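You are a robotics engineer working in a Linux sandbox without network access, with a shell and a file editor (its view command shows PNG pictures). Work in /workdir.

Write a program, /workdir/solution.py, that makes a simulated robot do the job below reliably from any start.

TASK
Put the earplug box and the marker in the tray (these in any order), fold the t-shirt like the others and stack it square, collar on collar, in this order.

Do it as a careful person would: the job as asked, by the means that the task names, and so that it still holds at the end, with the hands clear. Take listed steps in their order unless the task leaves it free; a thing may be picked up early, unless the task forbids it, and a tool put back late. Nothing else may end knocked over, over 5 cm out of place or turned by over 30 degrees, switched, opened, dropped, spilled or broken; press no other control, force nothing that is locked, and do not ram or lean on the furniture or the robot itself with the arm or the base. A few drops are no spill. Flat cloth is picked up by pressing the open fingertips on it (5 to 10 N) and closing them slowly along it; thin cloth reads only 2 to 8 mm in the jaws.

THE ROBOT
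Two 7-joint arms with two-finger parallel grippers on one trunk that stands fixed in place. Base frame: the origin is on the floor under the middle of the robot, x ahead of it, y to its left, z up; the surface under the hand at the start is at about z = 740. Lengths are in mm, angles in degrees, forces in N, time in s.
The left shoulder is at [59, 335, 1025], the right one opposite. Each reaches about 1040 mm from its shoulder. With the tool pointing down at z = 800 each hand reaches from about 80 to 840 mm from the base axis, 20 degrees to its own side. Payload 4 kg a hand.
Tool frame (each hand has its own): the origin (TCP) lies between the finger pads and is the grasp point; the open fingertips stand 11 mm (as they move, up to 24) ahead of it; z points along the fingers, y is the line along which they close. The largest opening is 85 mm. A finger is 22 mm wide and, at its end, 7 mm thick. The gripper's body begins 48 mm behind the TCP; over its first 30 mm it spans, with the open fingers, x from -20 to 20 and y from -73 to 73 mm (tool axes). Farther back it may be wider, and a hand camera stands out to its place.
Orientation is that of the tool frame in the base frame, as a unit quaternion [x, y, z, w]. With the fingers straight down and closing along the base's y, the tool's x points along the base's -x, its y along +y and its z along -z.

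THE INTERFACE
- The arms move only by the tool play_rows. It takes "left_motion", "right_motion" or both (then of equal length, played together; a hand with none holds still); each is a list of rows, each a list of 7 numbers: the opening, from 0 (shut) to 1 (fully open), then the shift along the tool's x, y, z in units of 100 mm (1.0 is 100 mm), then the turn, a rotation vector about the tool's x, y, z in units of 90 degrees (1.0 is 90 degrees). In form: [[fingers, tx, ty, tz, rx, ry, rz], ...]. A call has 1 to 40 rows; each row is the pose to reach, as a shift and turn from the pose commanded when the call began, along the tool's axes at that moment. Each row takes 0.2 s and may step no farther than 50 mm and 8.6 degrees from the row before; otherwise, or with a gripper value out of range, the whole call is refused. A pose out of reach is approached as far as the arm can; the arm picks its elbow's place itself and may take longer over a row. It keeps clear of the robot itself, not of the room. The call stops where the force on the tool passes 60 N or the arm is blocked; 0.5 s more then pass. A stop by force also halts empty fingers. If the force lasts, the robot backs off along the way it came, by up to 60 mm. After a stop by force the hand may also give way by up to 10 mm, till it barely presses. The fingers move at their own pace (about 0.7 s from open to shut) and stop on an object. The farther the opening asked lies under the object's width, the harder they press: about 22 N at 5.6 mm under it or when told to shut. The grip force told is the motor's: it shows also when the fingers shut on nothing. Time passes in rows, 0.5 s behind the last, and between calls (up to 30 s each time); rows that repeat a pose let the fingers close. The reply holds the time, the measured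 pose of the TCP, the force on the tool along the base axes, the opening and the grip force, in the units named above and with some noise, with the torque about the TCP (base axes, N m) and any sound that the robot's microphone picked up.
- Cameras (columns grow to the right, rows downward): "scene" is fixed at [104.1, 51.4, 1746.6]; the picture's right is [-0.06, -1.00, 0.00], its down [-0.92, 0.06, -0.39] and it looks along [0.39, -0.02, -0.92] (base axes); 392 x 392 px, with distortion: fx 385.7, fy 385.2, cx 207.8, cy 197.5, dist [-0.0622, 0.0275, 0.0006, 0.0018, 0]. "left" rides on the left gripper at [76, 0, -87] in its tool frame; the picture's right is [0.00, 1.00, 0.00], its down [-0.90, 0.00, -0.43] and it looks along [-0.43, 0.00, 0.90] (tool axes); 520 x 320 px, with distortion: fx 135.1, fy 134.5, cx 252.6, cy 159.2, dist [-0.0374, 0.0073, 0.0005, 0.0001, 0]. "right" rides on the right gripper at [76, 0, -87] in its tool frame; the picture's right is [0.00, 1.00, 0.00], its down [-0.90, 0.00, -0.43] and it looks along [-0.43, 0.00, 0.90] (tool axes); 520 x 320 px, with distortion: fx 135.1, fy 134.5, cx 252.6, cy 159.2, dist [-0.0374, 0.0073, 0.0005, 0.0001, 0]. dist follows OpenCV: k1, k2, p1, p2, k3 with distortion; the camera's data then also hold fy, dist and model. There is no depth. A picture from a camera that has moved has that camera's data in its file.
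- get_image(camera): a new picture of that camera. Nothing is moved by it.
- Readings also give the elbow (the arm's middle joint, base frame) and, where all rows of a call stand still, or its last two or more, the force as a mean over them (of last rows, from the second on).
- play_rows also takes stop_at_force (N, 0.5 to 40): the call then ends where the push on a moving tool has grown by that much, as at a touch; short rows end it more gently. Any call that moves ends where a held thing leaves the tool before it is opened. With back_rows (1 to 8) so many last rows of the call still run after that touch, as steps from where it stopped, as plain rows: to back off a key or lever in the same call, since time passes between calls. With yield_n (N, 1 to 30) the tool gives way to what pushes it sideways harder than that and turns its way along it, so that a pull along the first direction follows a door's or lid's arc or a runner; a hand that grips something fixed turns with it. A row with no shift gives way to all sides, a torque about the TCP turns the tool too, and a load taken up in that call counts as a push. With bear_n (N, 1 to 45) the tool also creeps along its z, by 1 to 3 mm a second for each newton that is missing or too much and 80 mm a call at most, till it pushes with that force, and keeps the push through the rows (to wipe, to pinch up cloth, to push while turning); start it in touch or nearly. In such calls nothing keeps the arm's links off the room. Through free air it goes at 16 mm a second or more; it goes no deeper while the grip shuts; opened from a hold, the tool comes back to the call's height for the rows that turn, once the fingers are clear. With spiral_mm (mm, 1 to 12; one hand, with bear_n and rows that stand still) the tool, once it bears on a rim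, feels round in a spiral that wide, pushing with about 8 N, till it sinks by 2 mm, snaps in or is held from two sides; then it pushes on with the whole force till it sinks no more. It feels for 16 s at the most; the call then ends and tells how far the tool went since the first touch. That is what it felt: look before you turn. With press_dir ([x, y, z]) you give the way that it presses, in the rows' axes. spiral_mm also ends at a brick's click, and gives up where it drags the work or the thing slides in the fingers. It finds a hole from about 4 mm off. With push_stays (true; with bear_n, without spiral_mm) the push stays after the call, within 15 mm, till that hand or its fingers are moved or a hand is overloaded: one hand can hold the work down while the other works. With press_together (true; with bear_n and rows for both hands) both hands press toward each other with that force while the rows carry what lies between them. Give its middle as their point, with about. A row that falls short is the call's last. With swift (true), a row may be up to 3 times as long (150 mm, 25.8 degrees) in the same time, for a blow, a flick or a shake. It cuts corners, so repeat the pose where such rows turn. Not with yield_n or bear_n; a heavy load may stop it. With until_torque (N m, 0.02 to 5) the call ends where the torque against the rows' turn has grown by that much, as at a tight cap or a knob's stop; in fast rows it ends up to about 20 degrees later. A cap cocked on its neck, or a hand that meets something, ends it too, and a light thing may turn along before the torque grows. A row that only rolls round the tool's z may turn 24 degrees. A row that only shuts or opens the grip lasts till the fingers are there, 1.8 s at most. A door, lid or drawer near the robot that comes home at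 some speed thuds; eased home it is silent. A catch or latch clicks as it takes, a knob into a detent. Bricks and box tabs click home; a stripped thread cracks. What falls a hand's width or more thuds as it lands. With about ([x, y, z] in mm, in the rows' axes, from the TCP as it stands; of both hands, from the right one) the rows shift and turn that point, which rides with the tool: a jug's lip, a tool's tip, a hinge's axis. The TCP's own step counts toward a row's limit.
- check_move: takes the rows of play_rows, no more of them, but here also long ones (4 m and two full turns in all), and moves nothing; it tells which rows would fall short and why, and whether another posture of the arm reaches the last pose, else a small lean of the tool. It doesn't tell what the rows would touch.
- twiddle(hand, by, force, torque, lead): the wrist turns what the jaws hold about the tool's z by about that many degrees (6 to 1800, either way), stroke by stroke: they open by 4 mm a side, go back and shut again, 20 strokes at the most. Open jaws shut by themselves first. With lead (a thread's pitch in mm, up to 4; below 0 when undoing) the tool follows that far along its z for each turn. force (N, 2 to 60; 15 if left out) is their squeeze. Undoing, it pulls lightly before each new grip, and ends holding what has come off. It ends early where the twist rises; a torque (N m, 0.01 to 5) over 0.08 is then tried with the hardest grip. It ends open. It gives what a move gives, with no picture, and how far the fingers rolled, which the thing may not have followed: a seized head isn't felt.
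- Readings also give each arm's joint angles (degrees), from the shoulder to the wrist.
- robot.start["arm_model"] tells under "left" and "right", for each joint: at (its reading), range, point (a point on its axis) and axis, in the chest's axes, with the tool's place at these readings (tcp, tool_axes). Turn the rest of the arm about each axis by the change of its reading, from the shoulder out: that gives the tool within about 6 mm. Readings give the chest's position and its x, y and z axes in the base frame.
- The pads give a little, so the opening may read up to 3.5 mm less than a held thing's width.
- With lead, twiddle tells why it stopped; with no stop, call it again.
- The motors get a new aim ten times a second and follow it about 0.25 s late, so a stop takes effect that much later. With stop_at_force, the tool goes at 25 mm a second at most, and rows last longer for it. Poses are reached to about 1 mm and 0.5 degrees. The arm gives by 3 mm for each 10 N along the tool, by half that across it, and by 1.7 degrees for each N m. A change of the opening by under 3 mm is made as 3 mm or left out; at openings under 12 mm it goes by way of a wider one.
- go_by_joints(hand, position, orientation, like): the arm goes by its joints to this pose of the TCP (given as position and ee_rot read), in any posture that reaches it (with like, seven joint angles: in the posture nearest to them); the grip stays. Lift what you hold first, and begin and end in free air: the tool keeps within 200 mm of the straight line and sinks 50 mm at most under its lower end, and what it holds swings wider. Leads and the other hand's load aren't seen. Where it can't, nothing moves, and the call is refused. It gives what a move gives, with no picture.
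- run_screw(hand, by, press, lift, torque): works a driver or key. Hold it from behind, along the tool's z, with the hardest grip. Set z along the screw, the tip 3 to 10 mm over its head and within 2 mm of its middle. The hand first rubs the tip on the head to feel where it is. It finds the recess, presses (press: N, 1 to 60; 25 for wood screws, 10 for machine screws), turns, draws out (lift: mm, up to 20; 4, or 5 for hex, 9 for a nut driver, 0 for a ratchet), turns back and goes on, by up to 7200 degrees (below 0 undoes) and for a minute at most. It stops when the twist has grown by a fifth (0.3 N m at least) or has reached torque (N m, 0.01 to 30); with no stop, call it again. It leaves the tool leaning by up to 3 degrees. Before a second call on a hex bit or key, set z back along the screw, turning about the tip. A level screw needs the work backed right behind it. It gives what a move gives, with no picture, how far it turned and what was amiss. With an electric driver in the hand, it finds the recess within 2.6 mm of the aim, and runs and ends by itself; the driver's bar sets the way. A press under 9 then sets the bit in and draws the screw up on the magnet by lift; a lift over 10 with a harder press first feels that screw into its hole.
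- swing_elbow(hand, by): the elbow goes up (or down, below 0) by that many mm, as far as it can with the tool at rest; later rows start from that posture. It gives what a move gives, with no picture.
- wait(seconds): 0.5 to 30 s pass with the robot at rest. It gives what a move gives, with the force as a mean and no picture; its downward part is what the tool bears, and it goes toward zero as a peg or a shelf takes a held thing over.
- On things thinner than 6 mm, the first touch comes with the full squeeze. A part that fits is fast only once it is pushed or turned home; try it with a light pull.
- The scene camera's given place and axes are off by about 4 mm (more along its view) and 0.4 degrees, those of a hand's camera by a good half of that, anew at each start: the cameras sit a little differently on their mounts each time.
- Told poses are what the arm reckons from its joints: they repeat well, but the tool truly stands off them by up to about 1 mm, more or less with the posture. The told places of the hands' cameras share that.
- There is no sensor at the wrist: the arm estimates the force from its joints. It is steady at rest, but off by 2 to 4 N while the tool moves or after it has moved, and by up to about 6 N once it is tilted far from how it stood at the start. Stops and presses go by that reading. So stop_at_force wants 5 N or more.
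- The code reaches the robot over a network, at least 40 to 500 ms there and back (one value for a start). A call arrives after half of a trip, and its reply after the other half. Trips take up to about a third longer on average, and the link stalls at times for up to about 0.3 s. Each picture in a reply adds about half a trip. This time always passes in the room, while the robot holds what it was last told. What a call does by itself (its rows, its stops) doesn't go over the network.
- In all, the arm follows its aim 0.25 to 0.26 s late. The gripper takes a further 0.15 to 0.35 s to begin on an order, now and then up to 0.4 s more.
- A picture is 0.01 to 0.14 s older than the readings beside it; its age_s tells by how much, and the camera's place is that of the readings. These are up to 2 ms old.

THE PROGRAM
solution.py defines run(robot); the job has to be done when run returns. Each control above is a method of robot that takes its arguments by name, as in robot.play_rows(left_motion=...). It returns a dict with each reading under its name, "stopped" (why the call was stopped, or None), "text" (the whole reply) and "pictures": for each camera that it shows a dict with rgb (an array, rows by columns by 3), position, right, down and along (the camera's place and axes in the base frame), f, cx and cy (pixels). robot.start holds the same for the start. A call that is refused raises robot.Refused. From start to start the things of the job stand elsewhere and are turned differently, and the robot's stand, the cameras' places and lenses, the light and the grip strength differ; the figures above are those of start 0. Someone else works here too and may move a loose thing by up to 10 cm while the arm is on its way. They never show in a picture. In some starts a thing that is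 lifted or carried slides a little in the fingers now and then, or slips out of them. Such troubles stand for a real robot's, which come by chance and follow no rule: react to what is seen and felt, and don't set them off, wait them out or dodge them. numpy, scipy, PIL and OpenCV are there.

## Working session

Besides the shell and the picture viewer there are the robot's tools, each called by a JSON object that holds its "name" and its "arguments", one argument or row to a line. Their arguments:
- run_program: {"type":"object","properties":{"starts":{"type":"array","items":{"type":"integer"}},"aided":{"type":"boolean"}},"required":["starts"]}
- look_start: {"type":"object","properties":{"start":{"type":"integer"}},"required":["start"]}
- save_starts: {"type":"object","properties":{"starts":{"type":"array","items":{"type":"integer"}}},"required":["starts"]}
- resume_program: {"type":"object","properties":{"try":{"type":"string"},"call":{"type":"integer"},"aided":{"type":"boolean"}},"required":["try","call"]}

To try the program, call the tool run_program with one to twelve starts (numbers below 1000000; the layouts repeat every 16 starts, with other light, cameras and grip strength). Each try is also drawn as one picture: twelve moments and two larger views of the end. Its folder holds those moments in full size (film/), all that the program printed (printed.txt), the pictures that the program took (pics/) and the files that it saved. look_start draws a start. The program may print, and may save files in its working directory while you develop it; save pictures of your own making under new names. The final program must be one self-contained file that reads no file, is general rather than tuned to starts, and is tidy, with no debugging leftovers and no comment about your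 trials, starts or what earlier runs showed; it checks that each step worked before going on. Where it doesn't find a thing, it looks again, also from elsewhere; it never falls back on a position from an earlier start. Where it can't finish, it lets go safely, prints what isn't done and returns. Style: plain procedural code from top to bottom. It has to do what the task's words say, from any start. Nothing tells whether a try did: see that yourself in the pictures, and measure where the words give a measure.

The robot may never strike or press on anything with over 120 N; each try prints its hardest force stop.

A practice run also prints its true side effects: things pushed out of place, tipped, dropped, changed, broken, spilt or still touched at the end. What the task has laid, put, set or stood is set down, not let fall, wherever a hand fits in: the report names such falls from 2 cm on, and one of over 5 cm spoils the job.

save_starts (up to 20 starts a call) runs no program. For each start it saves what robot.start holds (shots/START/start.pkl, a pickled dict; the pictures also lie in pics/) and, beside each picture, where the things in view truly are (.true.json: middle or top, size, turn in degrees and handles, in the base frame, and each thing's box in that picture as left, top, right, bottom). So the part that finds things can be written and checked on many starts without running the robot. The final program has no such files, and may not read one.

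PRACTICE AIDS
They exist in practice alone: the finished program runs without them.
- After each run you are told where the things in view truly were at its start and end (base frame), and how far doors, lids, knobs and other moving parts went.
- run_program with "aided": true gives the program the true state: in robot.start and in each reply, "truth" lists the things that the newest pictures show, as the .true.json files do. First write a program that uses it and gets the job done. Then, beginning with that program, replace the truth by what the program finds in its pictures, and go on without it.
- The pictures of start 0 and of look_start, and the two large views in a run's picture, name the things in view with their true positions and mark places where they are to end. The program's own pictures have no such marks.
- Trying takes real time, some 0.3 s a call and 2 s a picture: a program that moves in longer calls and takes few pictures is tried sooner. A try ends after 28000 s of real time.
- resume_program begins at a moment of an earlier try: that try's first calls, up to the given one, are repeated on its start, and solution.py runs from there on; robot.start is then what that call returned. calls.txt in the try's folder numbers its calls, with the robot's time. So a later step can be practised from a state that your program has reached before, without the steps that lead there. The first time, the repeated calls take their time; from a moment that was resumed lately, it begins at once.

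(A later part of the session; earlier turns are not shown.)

```bash
cd /workdir && cat dev/p_move.py dev/p_things.py
```

```text
# ---------------------------------------------------------------- moving

def state(xy, z, head, lean=(0.0, 0.0), opening=0.0):
    """A hand's state: where its shut fingertips are, the heading of its camera's side, its lean and its opening."""
    return np.array([xy[0], xy[1], z, head, lean[0], lean[1], opening], float)


def changed(s, shift=(0.0, 0.0), rise=0.0, z=None, lean=None, opening=None):
    return state(s[:2] + shift, s[2] + rise if z is None else z, s[3], s[4:6] if lean is None else lean,
                 s[6] if opening is None else opening)


def rotation(s):
    swing = Rot.from_rotvec(np.radians([s[5], -s[4], 0.0]))
    return swing * Rot.from_euler("z", s[3], degrees=True) * Rot.from_quat([1, 0, 0, 0])


def pointing(s):
    return rotation(s).apply([0, 0, 1])


def now(hand):
    turn = Rot.from_quat(S["last"][hand + "_ee_rot"])
    z = turn.apply([0, 0, 1])
    lean = np.degrees(np.arccos(np.clip(-z[2], -1, 1))) * unit(heading(z))
    x = (Rot.from_rotvec(np.radians([lean[1], -lean[0], 0.0])).inv() * turn).apply([1, 0, 0])
    tip = S["last"][hand + "_position"] + TIP * z
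    return state(tip, tip[2], wrap(heading(x), -50 if hand == "left" else 50), lean, S["opening"][hand])


def width(hand):
    return S["last"][hand + "_gripper_width"]


def in_reach(hand, s, toward=None, span=724.0):
    """The state, leaned just enough (away from the shoulder, or toward a heading) for the arm to reach it."""
    s = np.array(s, float)
    way = unit(heading(s[:2] - SHOULDER[hand][:2]) if toward is None else toward)
    while np.linalg.norm(s[4:6]) < 80:
        arm = s[:3] - WRIST * pointing(s) - SHOULDER[hand]
        length = np.linalg.norm(arm)
        if length <= span:
            arm /= length
            down = arm[2] * arm - [0, 0, 1]
            cosine = min(1.0, (FOREARM ** 2 + length ** 2 - UPPER_ARM ** 2) / (2 * FOREARM * length))
            forearm = cosine * arm + np.sqrt(1 - cosine ** 2) * down / np.linalg.norm(down)
            if forearm @ pointing(s) > np.cos(np.radians(102)):
                break
        s[4:6] += 0.5 * way
    return s


def in_steps(ways, step):
    """The hands' lists of states, filled in so that the hands pass them together and no step is too long."""
    last, rows = {hand: now(hand) for hand in ways}, {hand: [] for hand in ways}
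    for k in range(max(len(way) for way in ways.values())):
        goal = {hand: way[min(k, len(way) - 1)] for hand, way in ways.items()}
        count = 1
        for hand in ways:
            change = goal[hand] - last[hand]
            roll, swing = abs(change[3]), np.linalg.norm(change[4:6])
            turn = np.hypot(roll, swing) + 0.3 * min(roll, swing)
            count = max(count, int(np.ceil(np.linalg.norm(change[:3]) / step)), int(np.ceil(turn / 8.2)))
        for hand in ways:
            rows[hand] += list(np.linspace(last[hand], goal[hand], count + 1)[1:])
        last = goal
    return rows


def move(ways, step=45.0, tolerance=20.0, **options):
    """Takes each hand through its list of states. True if they got there, False after a touch that was asked for."""
    rows = in_steps({hand: [in_reach(hand, s) for s in way] for hand, way in in_steps(ways, step).items()}, 46.0)
    for first in range(0, max(len(way) for way in rows.values()), 40):
        parts, motions = {hand: way[first:first + 40] for hand, way in rows.items()}, {}
        for hand, part in parts.items():
            back = Rot.from_quat(S["last"][hand + "_ee_rot"]).inv()
            motions[hand + "_motion"] = [
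                [float(np.clip(s[6] / 85, 0, 1)),
                 *(back.apply(s[:3] - TIP * pointing(s) - S["last"][hand + "_position"]) / 100).tolist(),
                 *((back * rotation(s)).as_rotvec() / (np.pi / 2)).tolist()] for s in part]
        try:
            S["last"] = S["robot"].play_rows(**motions, **options)
        except S["robot"].Refused as refusal:
            raise Trouble(f"a move was refused ({refusal})")
        S["opening"].update({hand: part[-1][6] for hand, part in parts.items()})
        if S["last"]["stopped"] and "stop_at_force" in options:
            return False
        if S["last"]["stopped"] or any(np.linalg.norm(now(hand)[:3] - part[-1][:3]) > tolerance for hand, part in parts.items()):
            raise Trouble(f"a move ended early ({S['last']['stopped'] or 'out of reach'})")
    return True


def travel(goals, height=880.0):
    """Takes the hands to their states by way of a safe height."""
    ways = {}
    for hand, goal in goals.items():
        here = now(hand)
        ways[hand] = [changed(here, z=max(here[2], height)), changed(goal, z=max(goal[2], height)), goal]
    move(ways)


def raise_elbow(hand):
    """Swings the elbow back to its highest place if it has sunk to the side, where it might meet the room."""
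    here = now(hand)
    arm = here[:3] - WRIST * pointing(here) - SHOULDER[hand]
    length = np.linalg.norm(arm)
    spread = np.arccos(min(1.0, (UPPER_ARM ** 2 + length ** 2 - FOREARM ** 2) / (2 * UPPER_ARM * length)))
    sunk = SHOULDER[hand][2] + UPPER_ARM * np.sin(np.arcsin(arm[2] / length) + spread) - S["last"][hand + "_elbow"][2]
    if sunk > 25:
        try:
            S["last"] = S["robot"].swing_elbow(hand=hand, by=float(sunk))
        except S["robot"].Refused as refusal:
            raise Trouble(f"the elbow could not be raised ({refusal})")


def park_left():
    """Takes the left hand out of the way, with its elbow kept up."""
    raise_elbow("left")
    travel({"left": state((400, 270), 930, -20, opening=85)})


def let_go():
    """Sets down what the hands hold, opens them and lifts them clear."""
    holding = [hand for hand in HANDS if S["opening"][hand] < width(hand) - 1]
    if holding:
        move({hand: [changed(now(hand), z=min(now(hand)[2], PILE_TOP + 60))] for hand in holding}, 25, np.inf)
    for hand in holding:
        move({hand: [changed(now(hand), z=TABLE + 6)]}, 45, np.inf, stop_at_force=8)
        move({hand: [changed(now(hand), opening=min(85, width(hand) + 12))]}, 45, np.inf)
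    move({hand: [changed(now(hand), z=max(now(hand)[2], 900))] for hand in HANDS}, 30, np.inf)


# ---------------------------------------------------------------- the earplug box and the marker

# name: its grips, the best first, each as (head against the thing's heading, width there, shift along the thing)
GRIPS = {"marker": [(0, 18, 0), (0, 18, 22), (0, 18, -22)], "earplug box": [(90, 55, 0), (0, 40, 0)]}
LEFT_VIEWS = [(480, 150), (600, 200), (430, -30), (400, 300), (650, -50)]
CARRY = 43.0  # how high a thing is carried


def find_things():
    """The poses of the tray and of the things, looking from one place after another till all are seen."""
    poses = dict.fromkeys(["tray", *GRIPS])
    for xy in LEFT_VIEWS:
        travel({"left": state(xy, 1030, -180, opening=85)})
        raise_elbow("left")
        pictures = [look("left")]
        poses = {name: locate(pictures, name, xy, 400) if pose is None else pose for name, pose in poses.items()}
        if all(pose is not None for pose in poses.values()):
            break
    if poses["tray"] is None:
        raise Trouble("the tray was not found")
    return poses, pictures


def in_tray(name, poses):
    if poses[name] is None:
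        return False
    return bool((abs(local(poses["tray"], place(poses[name], MODELS[name][1]))) < (82, 57)).all())


def finger_marks(pose, grip):
    """The corners of the two open fingers' ends, for a grip on a thing at that pose."""
    turn, size, shift = grip
    return place(np.r_[place(pose, (shift, 0)), pose[2] + turn], np.vstack([rectangle(22, size + 18), rectangle(22, size + 36), rectangle(0, size + 36)]))


def room_for(name, grip, poses):
    """How far the open fingers stay from the tray's wall and from the other thing."""
    gaps = []
    for other, pose in poses.items():
        if other != name and pose is not None:
            outline = place(pose, MODELS[other][1]).astype(np.float32)
            inside = np.array([cv2.pointPolygonTest(outline, tuple(mark), True) for mark in finger_marks(poses[name], grip).tolist()])
            gaps.append(inside.min() if other == "tray" and inside.mean() > 0 else -inside.max())
    return min(gaps)


def hover(name, pose, aim, height):
    """Brings the left hand to aim(pose) at that height, till the thing is seen to stay there. Returns its pose."""
    for _ in range(5):
        move({"left": [changed(aim(pose), z=height)]}, step=35)
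        before, pose = pose, locate([look("left")], name, pose[:2], 150)
        if pose is None:
            break
        pose[2] = wrap(pose[2], before[2], 180)
        if np.linalg.norm(pose[:2] - before[:2]) < 9 and abs(pose[2] - before[2]) < 7:
            return pose
    raise Trouble(f"the {name} was lost from sight")


def pick_up(name, poses, pictures, grip):
    """Takes the thing in the left hand and returns the hand's state where it took it."""
    turn, size, shift = grip
    on_cloth = likeness(pictures, "red", finger_marks(poses[name], grip)[None, :4], TABLE).max() > 0
    z = TABLE + 3.5 + 4 * (on_cloth or (abs(local(poses["tray"], poses[name][:2])) < (80, 55)).all())
    thing = np.r_[poses[name][:2], wrap(poses[name][2] + turn, -110, 180) - turn]
    shift *= np.cos(np.radians(thing[2] - poses[name][2]))

    def over_thing(pose):
        return state(place(pose, (shift, 0)), z, pose[2] + turn, opening=size + 18)

    travel({"left": changed(over_thing(thing), z=880)})
    spot = over_thing(hover(name, thing, over_thing, 815))
    move({"left": [changed(spot, z=785)]})
    if not move({"left": [spot]}, stop_at_force=8) and now("left")[2] > z + 4:
        raise Trouble(f"the fingers came down on something beside the {name}")
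    spot = changed(spot, opening=0)
    move({"left": [spot]})
    move({"left": [changed(spot, rise=CARRY)]}, step=20)
    if width("left") < 0.6 * size:
        raise Trouble(f"the {name} is not in the hand")
    return spot, shift


def set_in_tray(name, poses, grip, z):
    """Sets the held thing down along one side of the tray, in the room that the other leaves."""
    turn, size, shift = grip
    tray = np.r_[poses["tray"][:2], wrap(poses["tray"][2] + turn, -110, 180) - turn]
    across = -20.0
    for other in GRIPS:
        if other != name and in_tray(other, poses):
            taken = local(tray, place(poses[other], MODELS[other][1]))[:, 1]
            across = (taken.min() - 50) / 2 if taken.mean() > 0 else (taken.max() + 50) / 2
    tray = hover("tray", tray, lambda pose: state(place(pose, -48 * unit(turn)), z, pose[2] + turn), z + CARRY)
    for inward in (0, 8, -8):
        spot = state(place(tray, (shift, across - inward * np.sign(across))), z + 5, tray[2] + turn)
        move({"left": [changed(spot, z=z + CARRY)]}, step=25)
        if width("left") < 0.6 * size:
            raise Trouble(f"the {name} slipped out of the hand")
        move({"left": [spot]}, stop_at_force=7)
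        if now("left")[2] < z + 19:
            move({"left": [changed(now("left"), opening=width("left") + 9)]})
            move({"left": [changed(now("left"), z=850)]}, step=30)
            return
        move({"left": [changed(now("left"), z=z + CARRY)]})
    raise Trouble(f"the {name} does not go down into the tray")


def put_in_tray(name, poses, pictures, attempt):
    grips = sorted(GRIPS[name], key=lambda grip: -min(room_for(name, grip, poses), 7))
    turn, size, _ = grip = grips[attempt // 2 % len(grips)]
    spot, shift = pick_up(name, poses, pictures, grip)
    try:
        set_in_tray(name, poses, (turn, size, shift), spot[2])
    except Trouble:
        if width("left") > 0.6 * size:
            move({"left": [changed(now("left"), z=spot[2] + CARRY), changed(spot, rise=CARRY)]}, step=35)
        raise


def fill_tray():
    """Returns the tray's pose and the names of the things that are not in it."""
    attempts = dict.fromkeys(GRIPS, 0)
    while True:
        poses, pictures = find_things()
        missing = [name for name in GRIPS if not in_tray(name, poses)]
        left_to_try = [name for name in missing if poses[name] is not None and attempts[name] < 6]
        if not left_to_try:
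            return poses["tray"], missing
        name = min(left_to_try, key=lambda name: attempts[name] // 2)
        try:
            put_in_tray(name, poses, pictures, attempts[name])
        except Trouble as trouble:
            print(f"Trying again: {trouble}.")
            let_go()
        attempts[name] += 1
```

```bash
cd /workdir && cat dev/p_see.py
```

```text
# ---------------------------------------------------------------- seeing

def look(hand):
    picture = S["robot"].get_image(camera=hand)["pictures"][hand]
    return dict(picture, opening=S["last"][hand + "_gripper_width"])


def colours_at(picture, points, z):
    """The picture's colours at a grid of (x, y) points of height z, and which of these points it shows."""
    rays = np.dstack([points, np.full(points.shape[:2], z)]) - picture["position"]
    depth = rays @ picture["along"]
    x, y = rays @ picture["right"] / np.maximum(depth, 1), rays @ picture["down"] / np.maximum(depth, 1)
    k1, k2, p1, p2, k3 = picture["dist"]
    r2 = x * x + y * y
    gain = 1 + r2 * (k1 + r2 * (k2 + r2 * k3))
    column = picture["cx"] + picture["f"] * (x * gain + 2 * p1 * x * y + p2 * (r2 + 2 * x * x))
    row = picture["cy"] + picture["fy"] * (y * gain + p1 * (r2 + 2 * y * y) + 2 * p2 * x * y)
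    rows, columns = picture["rgb"].shape[:2]
    shown = (depth > 1) & (r2 < 6) & (column > 0) & (column < columns - 1) & (row > 0) & (row < rows - 1)
    aside, below = abs(column - picture["cx"]) - 0.56 * picture["opening"], row - picture["cy"]
    shown &= (below < 9 + 0.65 * np.maximum(aside - 24, 0)) | ((aside < -9) & (below < 75))  # not the hand's own fingers
    image = cv2.GaussianBlur(picture["rgb"].astype(np.float32), (0, 0), 0.6)
    column, row = (np.where(shown, a, 0).astype(np.float32) for a in (column, row))
    return cv2.remap(image, column, row, cv2.INTER_LINEAR), shown


def likeness(pictures, colour, points, z):
    """How like the colour the grid's points look, from -1 to 1, and 0 where no picture shows them."""
    total = np.zeros(points.shape[:2], np.float32)
    for picture in pictures:
        rgb, shown = colours_at(picture, points, z)
        r, g, b = cv2.split(rgb)
        if colour == "red":
            margin = np.minimum(0.72 * r - g, 1.22 * g + 6 - b) / (0.1 * r + 3)
        elif colour == "pink":
            pale = 0.3 * (255 - g) + 8
            margin = np.minimum(r - g - np.minimum(0.16 * r, pale), b - g - np.minimum(0.19 * g, pale)) / (0.06 * r + 3)
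        elif colour == "blue":
            margin = np.minimum(0.66 * b - r, 0.88 * b - g) / (0.1 * b + 3)
        else:
            around = cv2.medianBlur(g.astype(np.uint8), 41).astype(np.float32)
            margin = np.minimum(g - np.minimum(1.35 * around + 8, 225), np.minimum(g - 0.76 * r, 1.25 * r - b)) / 15
        total += np.clip(margin, -1, 1) * shown
    return np.clip(total, -1, 1)


def filled(shape, polygon, grow=0):
    mask = cv2.fillPoly(np.zeros(shape, np.uint8), [np.round(polygon).astype(np.int32)], 1)
    return cv2.dilate(mask, cv2.getStructuringElement(cv2.MORPH_ELLIPSE, (2 * grow + 1, 2 * grow + 1))) > 0


def locate(pictures, name, near, within):
    """The pose of the named thing, if the pictures show it within that distance of near; else None."""
    colour, outline, low, high = MODELS[name]
    size = np.linalg.norm(outline, axis=1).max()
    step, coarse, turns = (3.0, 4, range(-60, 61, 5)) if colour == "red" else (1.5, 2, range(-90, 90, 10))
    z, eye = (low + high) / 2, pictures[0]["position"]
    offsets = np.arange(-within - size - 60, within + size + 60, step)
    origin = np.asarray(near) + offsets[0]
    view = likeness(pictures, colour, np.dstack(np.meshgrid(offsets, offsets)) + near, z)
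    blobs = cv2.findContours((view > 0).astype(np.uint8), cv2.RETR_EXTERNAL, cv2.CHAIN_APPROX_NONE)[0]
    if colour != "red":
        blobs = [cv2.convexHull(blob) for blob in blobs]
    solid = cv2.erode(cv2.drawContours(np.zeros(view.shape, np.uint8), blobs, -1, 1, -1), np.ones((3, 3)))
    view = np.where(solid > 0, abs(np.sign(view)), view)
    sums = np.cumsum(view, axis=1) - view / 2

    def silhouette(pose):
        points = place(pose, outline)
        if high > low:
            points = np.vstack([eye[:2] + (points - eye[:2]) * (eye[2] - z) / (eye[2] - level) for level in (low, high)])
            points = cv2.convexHull(points.astype(np.float32), clockwise=False)[:, 0]
        return (points - origin) / step

    def misfit(pose):
        corners = silhouette(pose)
        sides = np.roll(corners, -1, axis=0) - corners
        samples = (corners[:, None] + sides[:, None] * np.linspace(0.01, 0.99, 50)[:, None]).astype(np.float32)
        return -cv2.remap(sums, samples, None, cv2.INTER_LINEAR, borderMode=cv2.BORDER_REPLICATE).mean(axis=1) @ sides[:, 1]

    small, guesses = cv2.blur(view, (coarse, coarse))[::coarse, ::coarse], []
    allowed = np.hypot(*np.meshgrid(offsets[::coarse], offsets[::coarse])) <= within
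    radius = int(size / step / coarse) + 5
    for turn in turns:
        inside, wider = (filled((2 * radius + 1,) * 2, place((0, 0, turn), outline) / step / coarse + radius, grow) for grow in (0, 4))
        rim = wider & ~inside
        score = np.where(allowed, cv2.filter2D(small, -1, inside / inside.sum() - 0.5 * rim / rim.sum(), borderType=cv2.BORDER_CONSTANT), -9)
        row, column = np.unravel_index(score.argmax(), score.shape)
        guesses.append((score[row, column], *(origin + step * coarse * np.array([column, row])), turn))
    best, best_match = None, 0.85 if colour == "red" else 0.55
    for guess in np.array(sorted(guesses)[-3:])[:, 1:]:
        simplex = guess + np.vstack([np.zeros(3), np.diag([step * coarse, step * coarse, 4])])
        pose = minimize(misfit, guess, method="Nelder-Mead", options=dict(initial_simplex=simplex, xatol=0.1, fatol=0.1)).x
        inside, wider = (filled(view.shape, silhouette(pose), grow) for grow in (0, 10))
        match = (inside & (view > 0)).sum() / max((inside & (view != 0) | wider & (view > 0)).sum(), 0.6 * inside.sum(), 1)
        if match > best_match:
            best, best_match = pose, match
    S["match"] = best_match
    return best


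def edge(pictures, pose, a, b, z=TABLE + 3, reach=30):
    """The cloth's edge near the line from a to b (in the pose's frame, cloth on its left), as its two ends in that frame."""
    a, b = np.array([a, b], float)
    out = unit(heading(b - a) - 90)
    along, across = np.linspace(0, 1, 21), np.arange(-reach - 5.0, reach + 6.0)
    red = likeness(pictures, "red", place(pose, a + along[:, None, None] * (b - a) + across[:, None] * out), z)
    found = []
    for part, profile in zip(along, red):
        steps = [i for i in range(5, len(across) - 6) if (profile[i - 4:i + 1] > 0).all() and (profile[i + 1:i + 6] < 0).all()]
        if steps:
            i = min(steps, key=lambda i: abs(across[i]))
            found.append((part, across[i] + profile[i] / (profile[i] - profile[i + 1])))
    if len(found) < 7:
        raise Trouble("an edge of the cloth is not where it should be")
    part, offset = np.array(found).T
    i, j = np.triu_indices(len(part), 3)
    slope = np.median((offset[j] - offset[i]) / (part[j] - part[i]))
    start = np.median(offset - slope * part)
    return np.array([a + start * out, b + (start + slope) * out])
```

```bash
cd /workdir && cat dev/summ.sh dev/frame.py && ls runs/018_start300 runs/018_start300/film && cat runs/018_start300/log.txt | cut -c1-220 | tail -60; python3 dev/frame.py 018 4 laid_ 0 795 1.1
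```

```text
#!/bin/bash
for d in $(ls -d /workdir/runs/$1_* | sort -V); do echo "=== $(head -1 $d/log.txt | cut -c7- | tr -d "'{}") wall $(grep ^wall $d/log.txt | cut -c6-9)"; grep -E "NOTE pinch|NOTE no edge" $d/log.txt | sed 's/   NOTE pinch //; s/[{}()'"'"',]//g; s/left: /L/g; s/right: /R/g; s/\.0\b//g' | cut -c1-120 | tr '\n' ';'; echo; grep -E "!!|stopped" $d/log.txt | grep -v "as much as was asked" | cut -c1-230 | head -4; grep -E "survey_right top" $d/log.txt | awk '{printf "%d ", $4}'; grep -E "NOTE (strip|packet)" $d/log.txt | python3 -c "
import sys,re
for l in sys.stdin: print(re.sub(r'\s+',' ',re.sub(r'(\d)\.\d*',r'\1',l.replace('np.float64','').replace('NOTE',''))),end='')
print()"; done
"""frame.py RUN cols pattern nth z mmpp [starts]: top-down view in the frame of the pile's true pose (or of the packet)"""
import sys,glob,os,re; sys.path.insert(0,'/workdir/dev')
from vis import *
run,cols,pat,nth,z,s=sys.argv[1],int(sys.argv[2]),sys.argv[3],[int(a) for a in sys.argv[4].split(',')],float(sys.argv[5]),float(sys.argv[6])
dirs=sorted(glob.glob(f'/workdir/runs/{run}_*'),key=lambda d:int(re.findall(r'\d+',d)[-1]))
if len(sys.argv)>7: dirs=[d for k in sys.argv[7].split(',') for d in dirs if d.endswith('start'+k)]
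ims=[]
for d in dirs:
  log=open(d+'/log.txt').read()
  for pt in pat.split(','):
    for n in nth:
        fs=sorted(glob.glob(f'{d}/p[0-9]*_{pt}*.png'))
        try: f=fs[n]
        except IndexError: continue
        p=load(f); T=json.load(open(f[:-4]+'.json'))['truth']
        after=log[log.index(os.path.basename(f)[:-4]):].split('\n')[1]
        g=re.search(r'locate (.*) \[(.*?)\] ',after)
        if g and ('pile' not in g[1] or 'folded red t-shirt' not in T): pose=[float(a) for a in g[2].split(',')]
        elif 'folded red t-shirt' in T: t=T['folded red t-shirt']; pose=[*t['centre'][:2],t['yaw']+90]
        else:
            q=re.findall(r'NOTE (?:pushed \[.*?\]|home) \[(.*?)\]',log[:log.index(os.path.basename(f)[:-4])])
            if not q: continue
            pose=[float(a) for a in q[-1].split()]
        U,V=np.meshgrid(np.arange(210,-215,-s),np.arange(185,-185,-s),indexing='ij'); a=np.radians(pose[2])
        X=pose[0]+U*np.cos(a)-V*np.sin(a); Y=pose[1]+U*np.sin(a)+V*np.cos(a)
        u,v=project(p,np.stack([X,Y,np.full_like(X,z)],-1))
        im=cv2.remap(p['rgb'][:,:,::-1].copy(),u.astype('f4'),v.astype('f4'),cv2.INTER_CUBIC).astype(np.float32)
        im=np.clip(im*min(2.2,210/np.percentile(im[:,:,2],70)),0,255).astype(np.uint8)
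        for uu in (-186,186): im[int((210-uu)/s),::5]=(0,255,255)
        for vv in (-143,0,143): im[::5 if vv else 12,int((185-vv)/s)]=(0,255,255)
        cv2.putText(im,d.split('_')[-1][5:]+' '+os.path.basename(f)[:-10]+' top %s'%T.get('red t-shirt',{}).get('top_z',''),(3,im.shape[0]-5),0,.4,(255,255,255)); ims.append(im)
while len(ims)%cols: ims.append(ims[0]*0)
cv2.imwrite('/tmp/s.png',np.vstack([np.hstack(ims[r:r+cols]) for r in range(0,len(ims),cols)]))
runs/018_start300:
calls.txt
film
film.png
log.txt
p003_find_things_left.json
p003_find_things_left.png
p006_hover_left.json
p006_hover_left.png
p012_hover_left.json
p012_hover_left.png
p018_find_things_left.json
p018_find_things_left.png
p021_hover_left.json
p021_hover_left.png
p027_hover_left.json
p027_hover_left.png
p033_find_things_left.json
p033_find_things_left.png
p036_survey_right.json
p036_survey_right.png
p038_survey_right.json
p038_survey_right.png
p041_shift_seen_left.json
p041_shift_seen_left.png
p042_shift_seen_right.json
p042_shift_seen_right.png
p045_pinch_left.json
p045_pinch_left.png
p046_pinch_right.json
p046_pinch_right.png
p052_survey_right.json
p052_survey_right.png
p054_survey_right.json
p054_survey_right.png
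p057_shift_seen_left.json
p057_shift_seen_left.png
p060_pinch_left.json
p060_pinch_left.png
p064_shift_seen_right.json
p064_shift_seen_right.png
p067_pinch_right.json
p067_pinch_right.png
p077_survey_right.json
p077_survey_right.png
p080_shift_seen_left.json
p080_shift_seen_left.png
p081_shift_seen_right.json
p081_shift_seen_right.png
p084_pinch_left.json
p084_pinch_left.png
p085_pinch_right.json
p085_pinch_right.png
p087_fold_in_half_right.json
p087_fold_in_half_right.png
p093_survey_right.json
p093_survey_right.png
p095_survey_right.json
p095_survey_right.png
p102_survey_right.json
p102_survey_right.png
p109_survey_right.json
p109_survey_right.png
p111_survey_right.json
p111_survey_right.png
p114_shift_seen_left.json
p114_shift_seen_left.png
p117_pinch_left.json
p117_pinch_left.png
p121_shift_seen_right.json
p121_shift_seen_right.png
p124_drawn_in_right.json
p124_drawn_in_right.png
p125_pinch_right.json
p125_pinch_right.png
p129_flip2_left.json
p129_flip2_left.png
p130_flip2_right.json
p130_flip2_right.png
p139_survey_right.json
p139_survey_right.png
p140_laid_right.json
p140_laid_right.png
p147_survey_right.json
p147_survey_right.png
p154_survey_right.json
p154_survey_right.png
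pics
printed.txt
solution.py

runs/018_start300/film:
00_0s.png
01_18s.png
02_43s.png
03_61s.png
04_81s.png
05_102s.png
06_133s.png
07_160s.png
08_194s.png
09_233s.png
10_290s.png
11_339s.png
#113 with_retries/turn_onto_pile/take t=252 real 3 n=4  | l [435, -197, 831, 9, 4, 10] F[0, 2, -1] w53.2 e[258, 14, 1219]
#114 p114_shift_seen_left
#115 with_retries/turn_onto_pile/take t=254 real 16 n=4  | l [440, -173, 744, 9, 0, 9] F[2, 3, 2] w53.2 e[283, 18, 1199]
#116 with_retries/turn_onto_pile/take t=258 real 94 n=11  | l [435, -148, 748, 9, -2, 20] F[2, -2, 6] w7.2 e[282, -5, 1149]
   NOTE pinch {'left': ('packet', 7.2, [0.0, 11.0], True)}
#117 p117_pinch_left
#118 with_retries/turn_onto_pile t=260 real 64 n=6  | l [434, -142, 757, 9, 2, -14] F[0, 3, 0] w6.5 e[302, 127, 1302]
#119 with_retries/turn_onto_pile t=263 real 72 n=8  | r [694, -159, 899, 9, 0, 0] F[-1, 1, 1] w50.4 e[412, -293, 1252]
#120 with_retries/turn_onto_pile/take t=265 real 43 n=2  | r [692, -155, 831, 9, -2, 9] F[1, -2, 2] w53.2 e[425, -336, 1235]
#121 p121_shift_seen_right
#122 with_retries/turn_onto_pile/take t=267 real 45 n=4  | r [691, -145, 744, 9, -1, 9] F[-1, 0, 4] w53.2 e[443, -328, 1199]
#123 with_retries/turn_onto_pile/take t=270 real 115 n=11  | r [686, -121, 749, 10, -3, 20] F[0, -3, 6] w8.7 e[447, -367, 1186]
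#124 p124_drawn_in_right
   NOTE pinch {'right': ('packet', 8.7, [-0.0, -3.0], True)}
#125 p125_pinch_right
#126 with_retries/turn_onto_pile t=275 real 108 n=13  | l [424, -95, 1075, 9, 6, -29] F[1, 4, -4] w6.5 e[178, 290, 1427] | r [682, -69, 1074, 9, 13, 6] F[-1, 1, 0] w8.4 e[343, -263, 1329]
   NOTE flip 0
#127 with_retries/turn_onto_pile t=279 real 108 n=18  | l [470, -547, 1022, 2, 15, -74] F[1, 4, -5] w6.5 e[353, 69, 1178] | r [727, -541, 1021, 1, 24, -7] F[0, 2, 3] w8.0 e[283, -462, 1356]
   NOTE flip 1
#128 with_retries/turn_onto_pile t=283 real 97 n=13  | l [465, -287, 795, 1, 6, -30] F[2, 0, 2] w7.2 e[306, 96, 1273] | r [725, -286, 794, 1, 5, 0] F[-1, -3, 4] w8.4 e[416, -363, 1247]
   NOTE flip 2
#129 p129_flip2_left
#130 p130_flip2_right
#131 with_retries/turn_onto_pile/release t=285 real 65 n=1  | r [722, -280, 789, 2, 5, 1] F[0, 2, 5] w32.5 e[416, -365, 1247]
#132 with_retries/turn_onto_pile/release t=288 real 73 n=8  | r [720, -205, 889, 2, 5, 0] F[0, 0, 3] w32.5 e[401, -317, 1271]
#133 with_retries/turn_onto_pile t=290 real 53 n=8  | r [763, -546, 949, 0, 9, -3] F[1, 3, 2] w84.7 e[407, -463, 1223]
#134 with_retries/turn_onto_pile t=292 real 58 n=4  | l [464, -285, 794, 1, 11, 0] F[2, -1, 4] w7.2 e[239, -21, 1173]
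#135 with_retries/turn_onto_pile/release t=294 real 36 n=1  | l [464, -281, 788, 2, 11, 1] F[2, 4, 5] w33.2 e[239, -22, 1170]
#136 with_retries/turn_onto_pile/release t=296 real 35 n=8  | l [460, -203, 887, 2, 11, 0] F[0, 3, -2] w31.2 e[217, 41, 1288]
#137 with_retries/turn_onto_pile/park_left/travel t=300 real 5 n=13  | l [402, 270, 932, -20, 0, 0] F[2, 4, -2] w85.1 e[143, 310, 1437]
#138 survey/travel t=304 real 5 n=15  | r [609, -380, 1040, 99, 0, 0] F[2, -1, 1] w84.7 e[299, -440, 1353]
#139 p139_survey_right
   locate pile with the shirt [602.6, -376.1, 0.7] 0.92
   NOTE square [[-6.0, -2.0], [1.0, -8.0], [11.0, 18.0], [2.0, 1.0]] [-34.1   1.1] [-40.7   8.6]
   NOTE laid [ 609.2 -380.2    1.5] [ 602.6 -376.1    0.7]
#140 p140_laid_right
   truth []
#141 slide_pile/push_pile/travel t=307 real 5 n=8  | r [591, -198, 838, 91, 0, -20] F[1, 1, 1] w84.7 e[382, -275, 1290]
#142 slide_pile/push_pile t=309 real 2 n=2  | r [592, -197, 798, 92, 0, -20] F[-1, 1, 2] w84.7 e[397, -273, 1271]
#143 slide_pile/push_pile t=312 real 4 n=2  | r [592, -197, 738, 91, 0, -20] F[0, 0, 2] w84.7 e[415, -263, 1240]
#144 slide_pile/push_pile t=318 real 60 n=21  | r [624, -490, 737, 92, 1, -20] F[-1, 1, 2] w84.7 e[392, -443, 1257]
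#145 slide_pile/push_pile t=320 real 4 n=5  | r [621, -467, 879, 91, 0, -20] F[-1, 1, 0] w84.7 e[342, -426, 1322]
#146 slide_pile/survey/travel t=323 real 4 n=8  | r [638, -642, 1040, 99, 4, -2] F[2, 1, 3] w84.7 e[331, -530, 1277]
#147 p147_survey_right
   locate pile with the shirt [631.1, -643.1, 2.3] 0.95
   NOTE pushed [ 639. -643.    2.] [ 638. -647.    3.]
   truth []
#148 slide_pile/push_pile/travel t=326 real 5 n=8  | r [631, -464, 838, 93, 1, -20] F[0, 1, 1] w84.7 e[361, -423, 1303]
#149 slide_pile/push_pile t=328 real 3 n=2  | r [629, -463, 800, 93, 1, -20] F[0, 2, 0] w84.7 e[373, -430, 1287]
#150 slide_pile/push_pile t=331 real 3 n=2  | r [629, -463, 737, 93, 1, -20] F[2, 0, 1] w84.7 e[398, -428, 1256]
#151 slide_pile/push_pile t=334 real 17 n=9  | r [638, -582, 737, 91, 0, -20] F[1, 4, 3] w84.7 e[385, -491, 1238]
#152 slide_pile/push_pile t=336 real 5 n=5  | r [639, -555, 880, 92, 1, -20] F[0, 1, 3] w84.7 e[343, -468, 1304]
#153 slide_pile/survey/travel t=338 real 3 n=8  | r [641, -732, 1041, 99, 10, -7] F[0, 1, 2] w84.7 e[319, -557, 1266]
#154 p154_survey_right
   locate pile with the shirt [636.1, -734.4, 2.3] 0.96
   NOTE pushed [ 641. -733.    2.] [ 643. -738.    3.]
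   truth []
   NOTE end [ 641.3 -726.5    1.6]
   truth []
wall 3569.4746317863464
```

View /tmp/s.png

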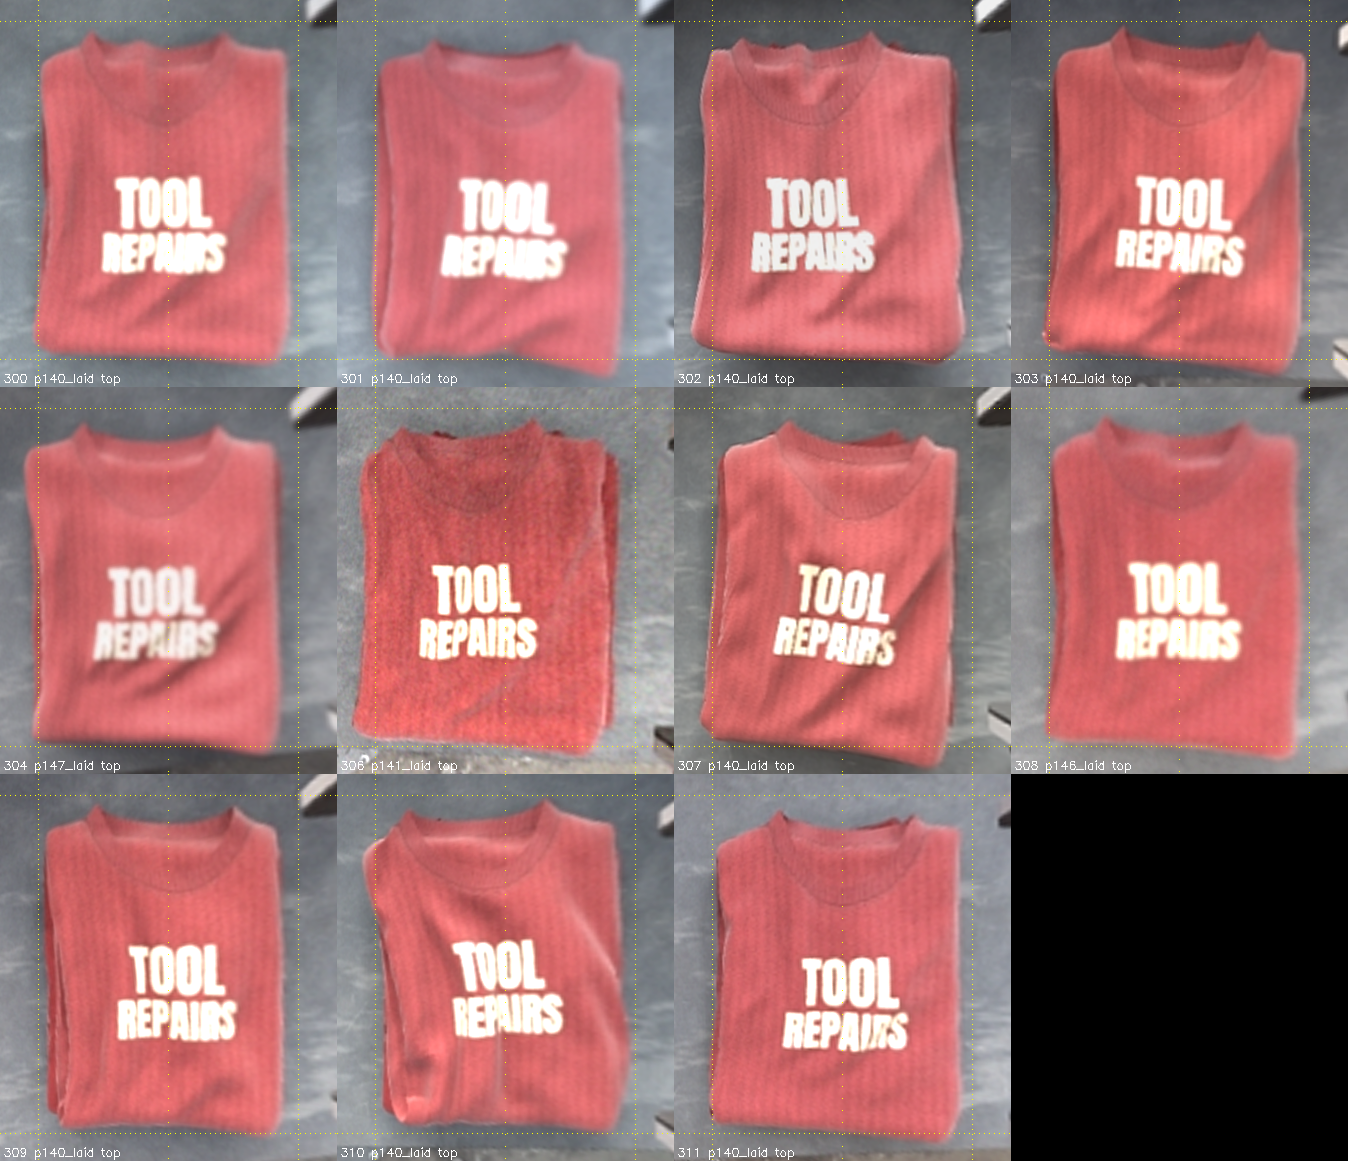

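```bash
cd /workdir && cat dev/fake.py dev/v_dry.py; tail -32 runs/018_start305/log.txt | cut -c1-200; grep -h -E "NOTE (home|pushed|packet)" runs/018_*/log.txt | cut -c1-150 | head -90
```

```text
"""kinematics-free stand-in: checks row limits and runs through the code"""
import sys,pickle,json,runpy,numpy as np,os
from scipy.spatial.transform import Rotation as Rot
class Refused(Exception): pass
class Fake:
    Refused=Refused
    def __init__(s,i):
        s.start=pickle.load(open(f'/workdir/shots/{i}/start.pkl','rb')); s.r=dict(s.start); s.r['text']=''; s.r['stopped']=None
    def play_rows(s,**k):
        s.r=dict(s.r)
        for h in ('left','right'):
            if h+'_motion' not in k: continue
            m=np.array(k[h+'_motion']); assert len(m)<=40
            q=np.vstack([np.zeros(7),m]); R=Rot.from_rotvec(q[:,4:]*np.pi/2)
            assert np.linalg.norm(np.diff(q[:,1:4],axis=0),axis=1).max()<=.5,'step'
            assert np.degrees((R[:-1].inv()*R[1:]).magnitude()).max()<=8.6,'turn'
            R0=Rot.from_quat(s.r[h+'_ee_rot'])
            s.r[h+'_position']=(s.r[h+'_position']+R0.apply(m[-1,1:4]*100)).tolist(); s.r[h+'_ee_rot']=(R0*R[-1]).as_quat().tolist()
            s.r[h+'_gripper_width']=max(3,m[-1,0]*85)
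        s.r['time_s']+=.2*len(m)+.7
        return s.r
    def swing_elbow(s,**k): return s.r
    def get_image(s,camera): return s.r
os.makedirs('/tmp/fake',exist_ok=True); os.chdir('/tmp/fake')
for i in sys.argv[1:]:
    if os.path.exists('log.txt'): os.remove('log.txt')
    f=Fake(int(i)); runpy.run_path('/workdir/solution.py')['run'](f) if 0 else None
    g={}; exec(compile(open('/workdir/solution.py').read(),'solution.py','exec'),g); g['run'](f)
    print(i,f.r['time_s'],open('log.txt').read()[-700:] if 'Traceback' in open('log.txt').read() else '')
DRY, PICTURES = 1, 0
BASE.update(dry_shirt=(331, -280, 9), dry_pile=(712, -740, 2))
VARIANTS = {17: dict(packet=dict(most=26), hem=dict(most=22), dry_pile=(610, -660, 13)), 33: dict(dry_shirt=(381, -280, 9), dry_pile=(708, -731, 5)), 49: dict(dry_shirt=(331, -230, 9), dry_pile=(690, -750, 8), side2=60, apart=14),
            65: dict(high=340, middle=(420, -30), dry_pile=(614, -730, 14)), 81: dict(at_cuff=45, packet=dict(most=14))}
#92 survey/travel t=198 real 12 n=25  | r [565, -40, 1040, 99, 0, 0] F[0, 0, -1] w85.1 e[339, -257, 1331]
#93 p093_survey_right
   locate folded shirt [568.5, -45.8, 8.8] 0.95
#94 survey/travel t=203 real 7 n=16  | r [597, -641, 1042, 99, 0, 0] F[0, 0, 1] w85.1 e[310, -534, 1295]
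#95 p095_survey_right
   locate pile [708.4, -735.7, 1.3] 0.97
   NOTE home [ 708.4 -735.7    1.3]
   truth []
#96 slide_pile/push_pile/travel t=211 real 13 n=29  | r [716, -939, 848, -91, 11, -40] F[1, 3, 4] w85.1 e[397, -558, 1132]
#97 slide_pile/push_pile t=212 real 3 n=3  | r [711, -939, 790, -91, 9, -39] F[2, 3, 2] w85.1 e[402, -562, 1103]
#98 slide_pile/push_pile t=215 real 5 n=1  | r [713, -939, 752, -90, 10, -39] F[0, 2, 3] w85.1 e[407, -560, 1086]
#99 slide_pile/push_pile t=218 real 9 n=13  | r [710, -797, 744, -91, 6, -21] F[-1, -2, 4] w85.1 e[408, -539, 1135]
#100 slide_pile/push_pile t=220 real 4 n=5  | r [710, -823, 878, -90, 7, -22] F[0, 2, 0] w85.1 e[395, -543, 1165]
#101 slide_pile/survey/travel t=226 real 11 n=27  | r [707, -625, 1041, 99, 11, -5] F[0, 2, 0] w85.1 e[357, -502, 1268]
#102 p102_survey_right
   locate pile [719.6, -636.1, -2.0] 0.96
   NOTE pushed [ 706. -626.    1.] [ 720. -636.   -2.]
   truth []
#103 slide_pile/push_pile/travel t=234 real 12 n=28  | r [762, -848, 836, -94, 9, -45] F[2, 2, 2] w85.1 e[439, -480, 1129]
#104 slide_pile/push_pile t=236 real 4 n=2  | r [762, -848, 801, -94, 9, -45] F[2, 2, 1] w85.1 e[442, -483, 1112]
#105 slide_pile/push_pile t=239 real 5 n=2  | r [763, -847, 753, -94, 9, -45] F[1, 3, 1] w85.1 e[448, -483, 1083]
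#106 slide_pile/push_pile t=246 real 16 n=30  | r [659, -555, 734, -91, 0, 0] F[0, 0, 1] w85.1 e[394, -493, 1222]
#107 slide_pile/push_pile t=248 real 4 n=5  | r [660, -581, 880, -91, 0, 0] F[1, 0, 1] w85.1 e[363, -494, 1266]
#108 slide_pile/survey/travel t=254 real 10 n=26  | r [606, -401, 1041, 99, 0, 0] F[2, 0, -1] w85.1 e[301, -474, 1338]
#109 p109_survey_right
   locate pile [669.6, -379.4, -12.0] 0.94
   NOTE pushed [ 605. -400.    1.] [ 670. -379.  -12.]
   truth []
#110 slide_pile/push_pile/travel t=260 real 9 n=22  | r [753, -179, 892, 80, 25, -67] F[1, 5, 2] w85.1 e[398, -80, 1016]
     !! right hand out of reach, approached as far as the arm can: row 17 (row 17: joint 4 at its end (1 is at the shoulder); short by 5.0 mm and 3.0 degrees) [1.3, 11.9, -9.8, 111.8, 2.5, 56.4, 7.9] 
#111 let_go t=261 real 2 n=1  | l [401, 271, 931, -20, 0, 0] F[0, -2, -1] w85.1 e[146, 333, 1437] | r [752, -179, 900, 80, 29, -66] F[1, 5, 2] w85.1 e[398, -87, 1089]
wall 2878.174546480179
   NOTE home [ 641.3 -726.5    1.6]
   NOTE pushed [ 638. -617.    2.] [ 647. -618.    2.]
   NOTE pushed [ 605. -381.    2.] [ 609. -380.    2.]
   NOTE packet [565.1 -30.5   9.3] [152.  141.7] -179.49334314924022 185.343504392675
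   NOTE pushed [ 639. -643.    2.] [ 638. -647.    3.]
   NOTE pushed [ 641. -733.    2.] [ 643. -738.    3.]
   NOTE home [ 655.2 -722.     3.3]
   NOTE pushed [ 649. -612.    3.] [ 653. -607.    3.]
   NOTE pushed [ 605. -353.    3.] [ 607. -344.    4.]
   NOTE packet [556.2 -13.2   7.2] [149.1 145.4] -179.98214618364972 190.53137818630785
   NOTE pushed [ 650. -638.    3.] [ 642. -634.    3.]
   NOTE pushed [ 656. -728.    3.] [ 655. -724.    4.]
   NOTE home [ 629.  -729.9    2.9]
   NOTE pushed [ 623. -620.    3.] [ 631. -617.    3.]
   NOTE pushed [ 605. -358.    3.] [ 605. -355.    3.]
   NOTE packet [570.7 -14.9   7.1] [142.3 142.8] -178.82235437631607 184.91963957250118
   NOTE pushed [ 625. -646.    3.] [ 621. -650.    2.]
   NOTE pushed [ 629. -736.    3.] [ 634. -744.    5.]
   NOTE home [ 637.8 -749.2    9.8]
   NOTE pushed [ 619. -641.   10.] [ 619. -645.   10.]
   NOTE pushed [ 574. -377.   10.] [ 572. -377.   10.]
   NOTE packet [567.8 -40.4   9.7] [148.1 145.4] -182.19844270414777 190.4041337966919
   NOTE pushed [ 624. -666.   10.] [ 625. -670.   12.]
   NOTE pushed [ 639. -755.   10.] [ 641. -759.   10.]
   NOTE home [ 702.5 -726.1    4.1]
   NOTE pushed [ 695. -616.    4.] [ 708. -622.    1.]
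   NOTE pushed [ 605. -392.    4.] [ 626. -377.    1.]
   NOTE pushed [ 605. -392.    4.] [ 624. -381.    2.]
   NOTE packet [618.9 -43.   11. ] [150.  144.2] -180.52719337306917 186.6434751866119
   NOTE pushed [ 696. -642.    4.] [ 694. -645.    4.]
   NOTE pushed [ 703. -732.    4.] [ 708. -738.    5.]
   NOTE home [ 708.4 -735.7    1.3]
   NOTE pushed [ 706. -626.    1.] [ 720. -636.   -2.]
   NOTE pushed [ 605. -400.    1.] [ 670. -379.  -12.]
   NOTE home [ 633.7 -685.4   12. ]
   NOTE pushed [ 611. -578.   12.] [ 613. -579.   12.]
   NOTE pushed [ 572. -368.   12.] [ 571. -371.   12.]
   NOTE packet [567.4 -15.5   9. ] [147.9 138.3] -180.430986609892 190.58034190535545
   NOTE pushed [ 616. -603.   12.] [ 615. -603.   12.]
   NOTE pushed [ 635. -691.   12.] [ 638. -690.   13.]
   NOTE home [ 674.5 -727.8    7.5]
   NOTE pushed [ 660. -619.    7.] [ 669. -618.    6.]
   NOTE pushed [ 605. -386.    7.] [ 606. -378.    7.]
   NOTE packet [573.4 -47.7   9.8] [144.8 141.3] -180.68853764809094 189.50823103884858
   NOTE pushed [ 664. -644.    7.] [ 661. -639.    8.]
   NOTE pushed [ 675. -734.    7.] [ 674. -729.    9.]
   NOTE home [ 647.6 -712.4    0.3]
   NOTE pushed [ 647. -602.    0.] [ 651. -600.    0.]
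   NOTE pushed [ 605. -387.    0.] [ 609. -383.    0.]
   NOTE packet [561.6 -32.6   8.2] [145.9 142.7] -182.41493529112387 190.86598551911965
   NOTE pushed [ 647. -628.    0.] [ 644. -626.    2.]
   NOTE pushed [ 648. -718.    0.] [ 652. -718.    3.]
   NOTE home [ 615.2 -732.1    2.8]
   NOTE pushed [ 610. -622.    3.] [ 617. -620.    3.]
   NOTE pushed [ 597. -365.    3.] [ 596. -363.    3.]
   NOTE packet [555.5 -14.6   9. ] [142.  137.3] -180.35197077488357 189.01622915267944
   NOTE pushed [ 611. -648.    3.] [ 611. -638.    0.]
   NOTE pushed [ 615. -738.    3.] [ 609. -731.    0.]
   NOTE home [ 608.  -660.4    9. ]
   NOTE pushed [ 591. -552.    9.] [ 592. -553.   10.]
   NOTE pushed [ 572. -354.    9.] [ 572. -357.   10.]
   NOTE packet [568.2 -11.5  10.7] [142.1 141.1] -179.138173148036 187.24166011065245
   NOTE pushed [ 595. -577.    9.] [ 596. -581.    9.]
   NOTE pushed [ 609. -666.    9.] [ 612. -670.   10.]
   NOTE home [ 613.9 -720.2    7.1]
   NOTE pushed [ 600. -611.    7.] [ 605. -611.    8.]
   NOTE pushed [ 572. -375.    7.] [ 572. -377.    7.]
   NOTE packet [578.9 -36.8   7.2] [146.5 145.1] -177.71970665454865 180.10659743100405
   NOTE pushed [ 604. -637.    7.] [ 608. -636.    9.]
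   NOTE pushed [ 615. -726.    7.] [ 607. -726.    3.]
```

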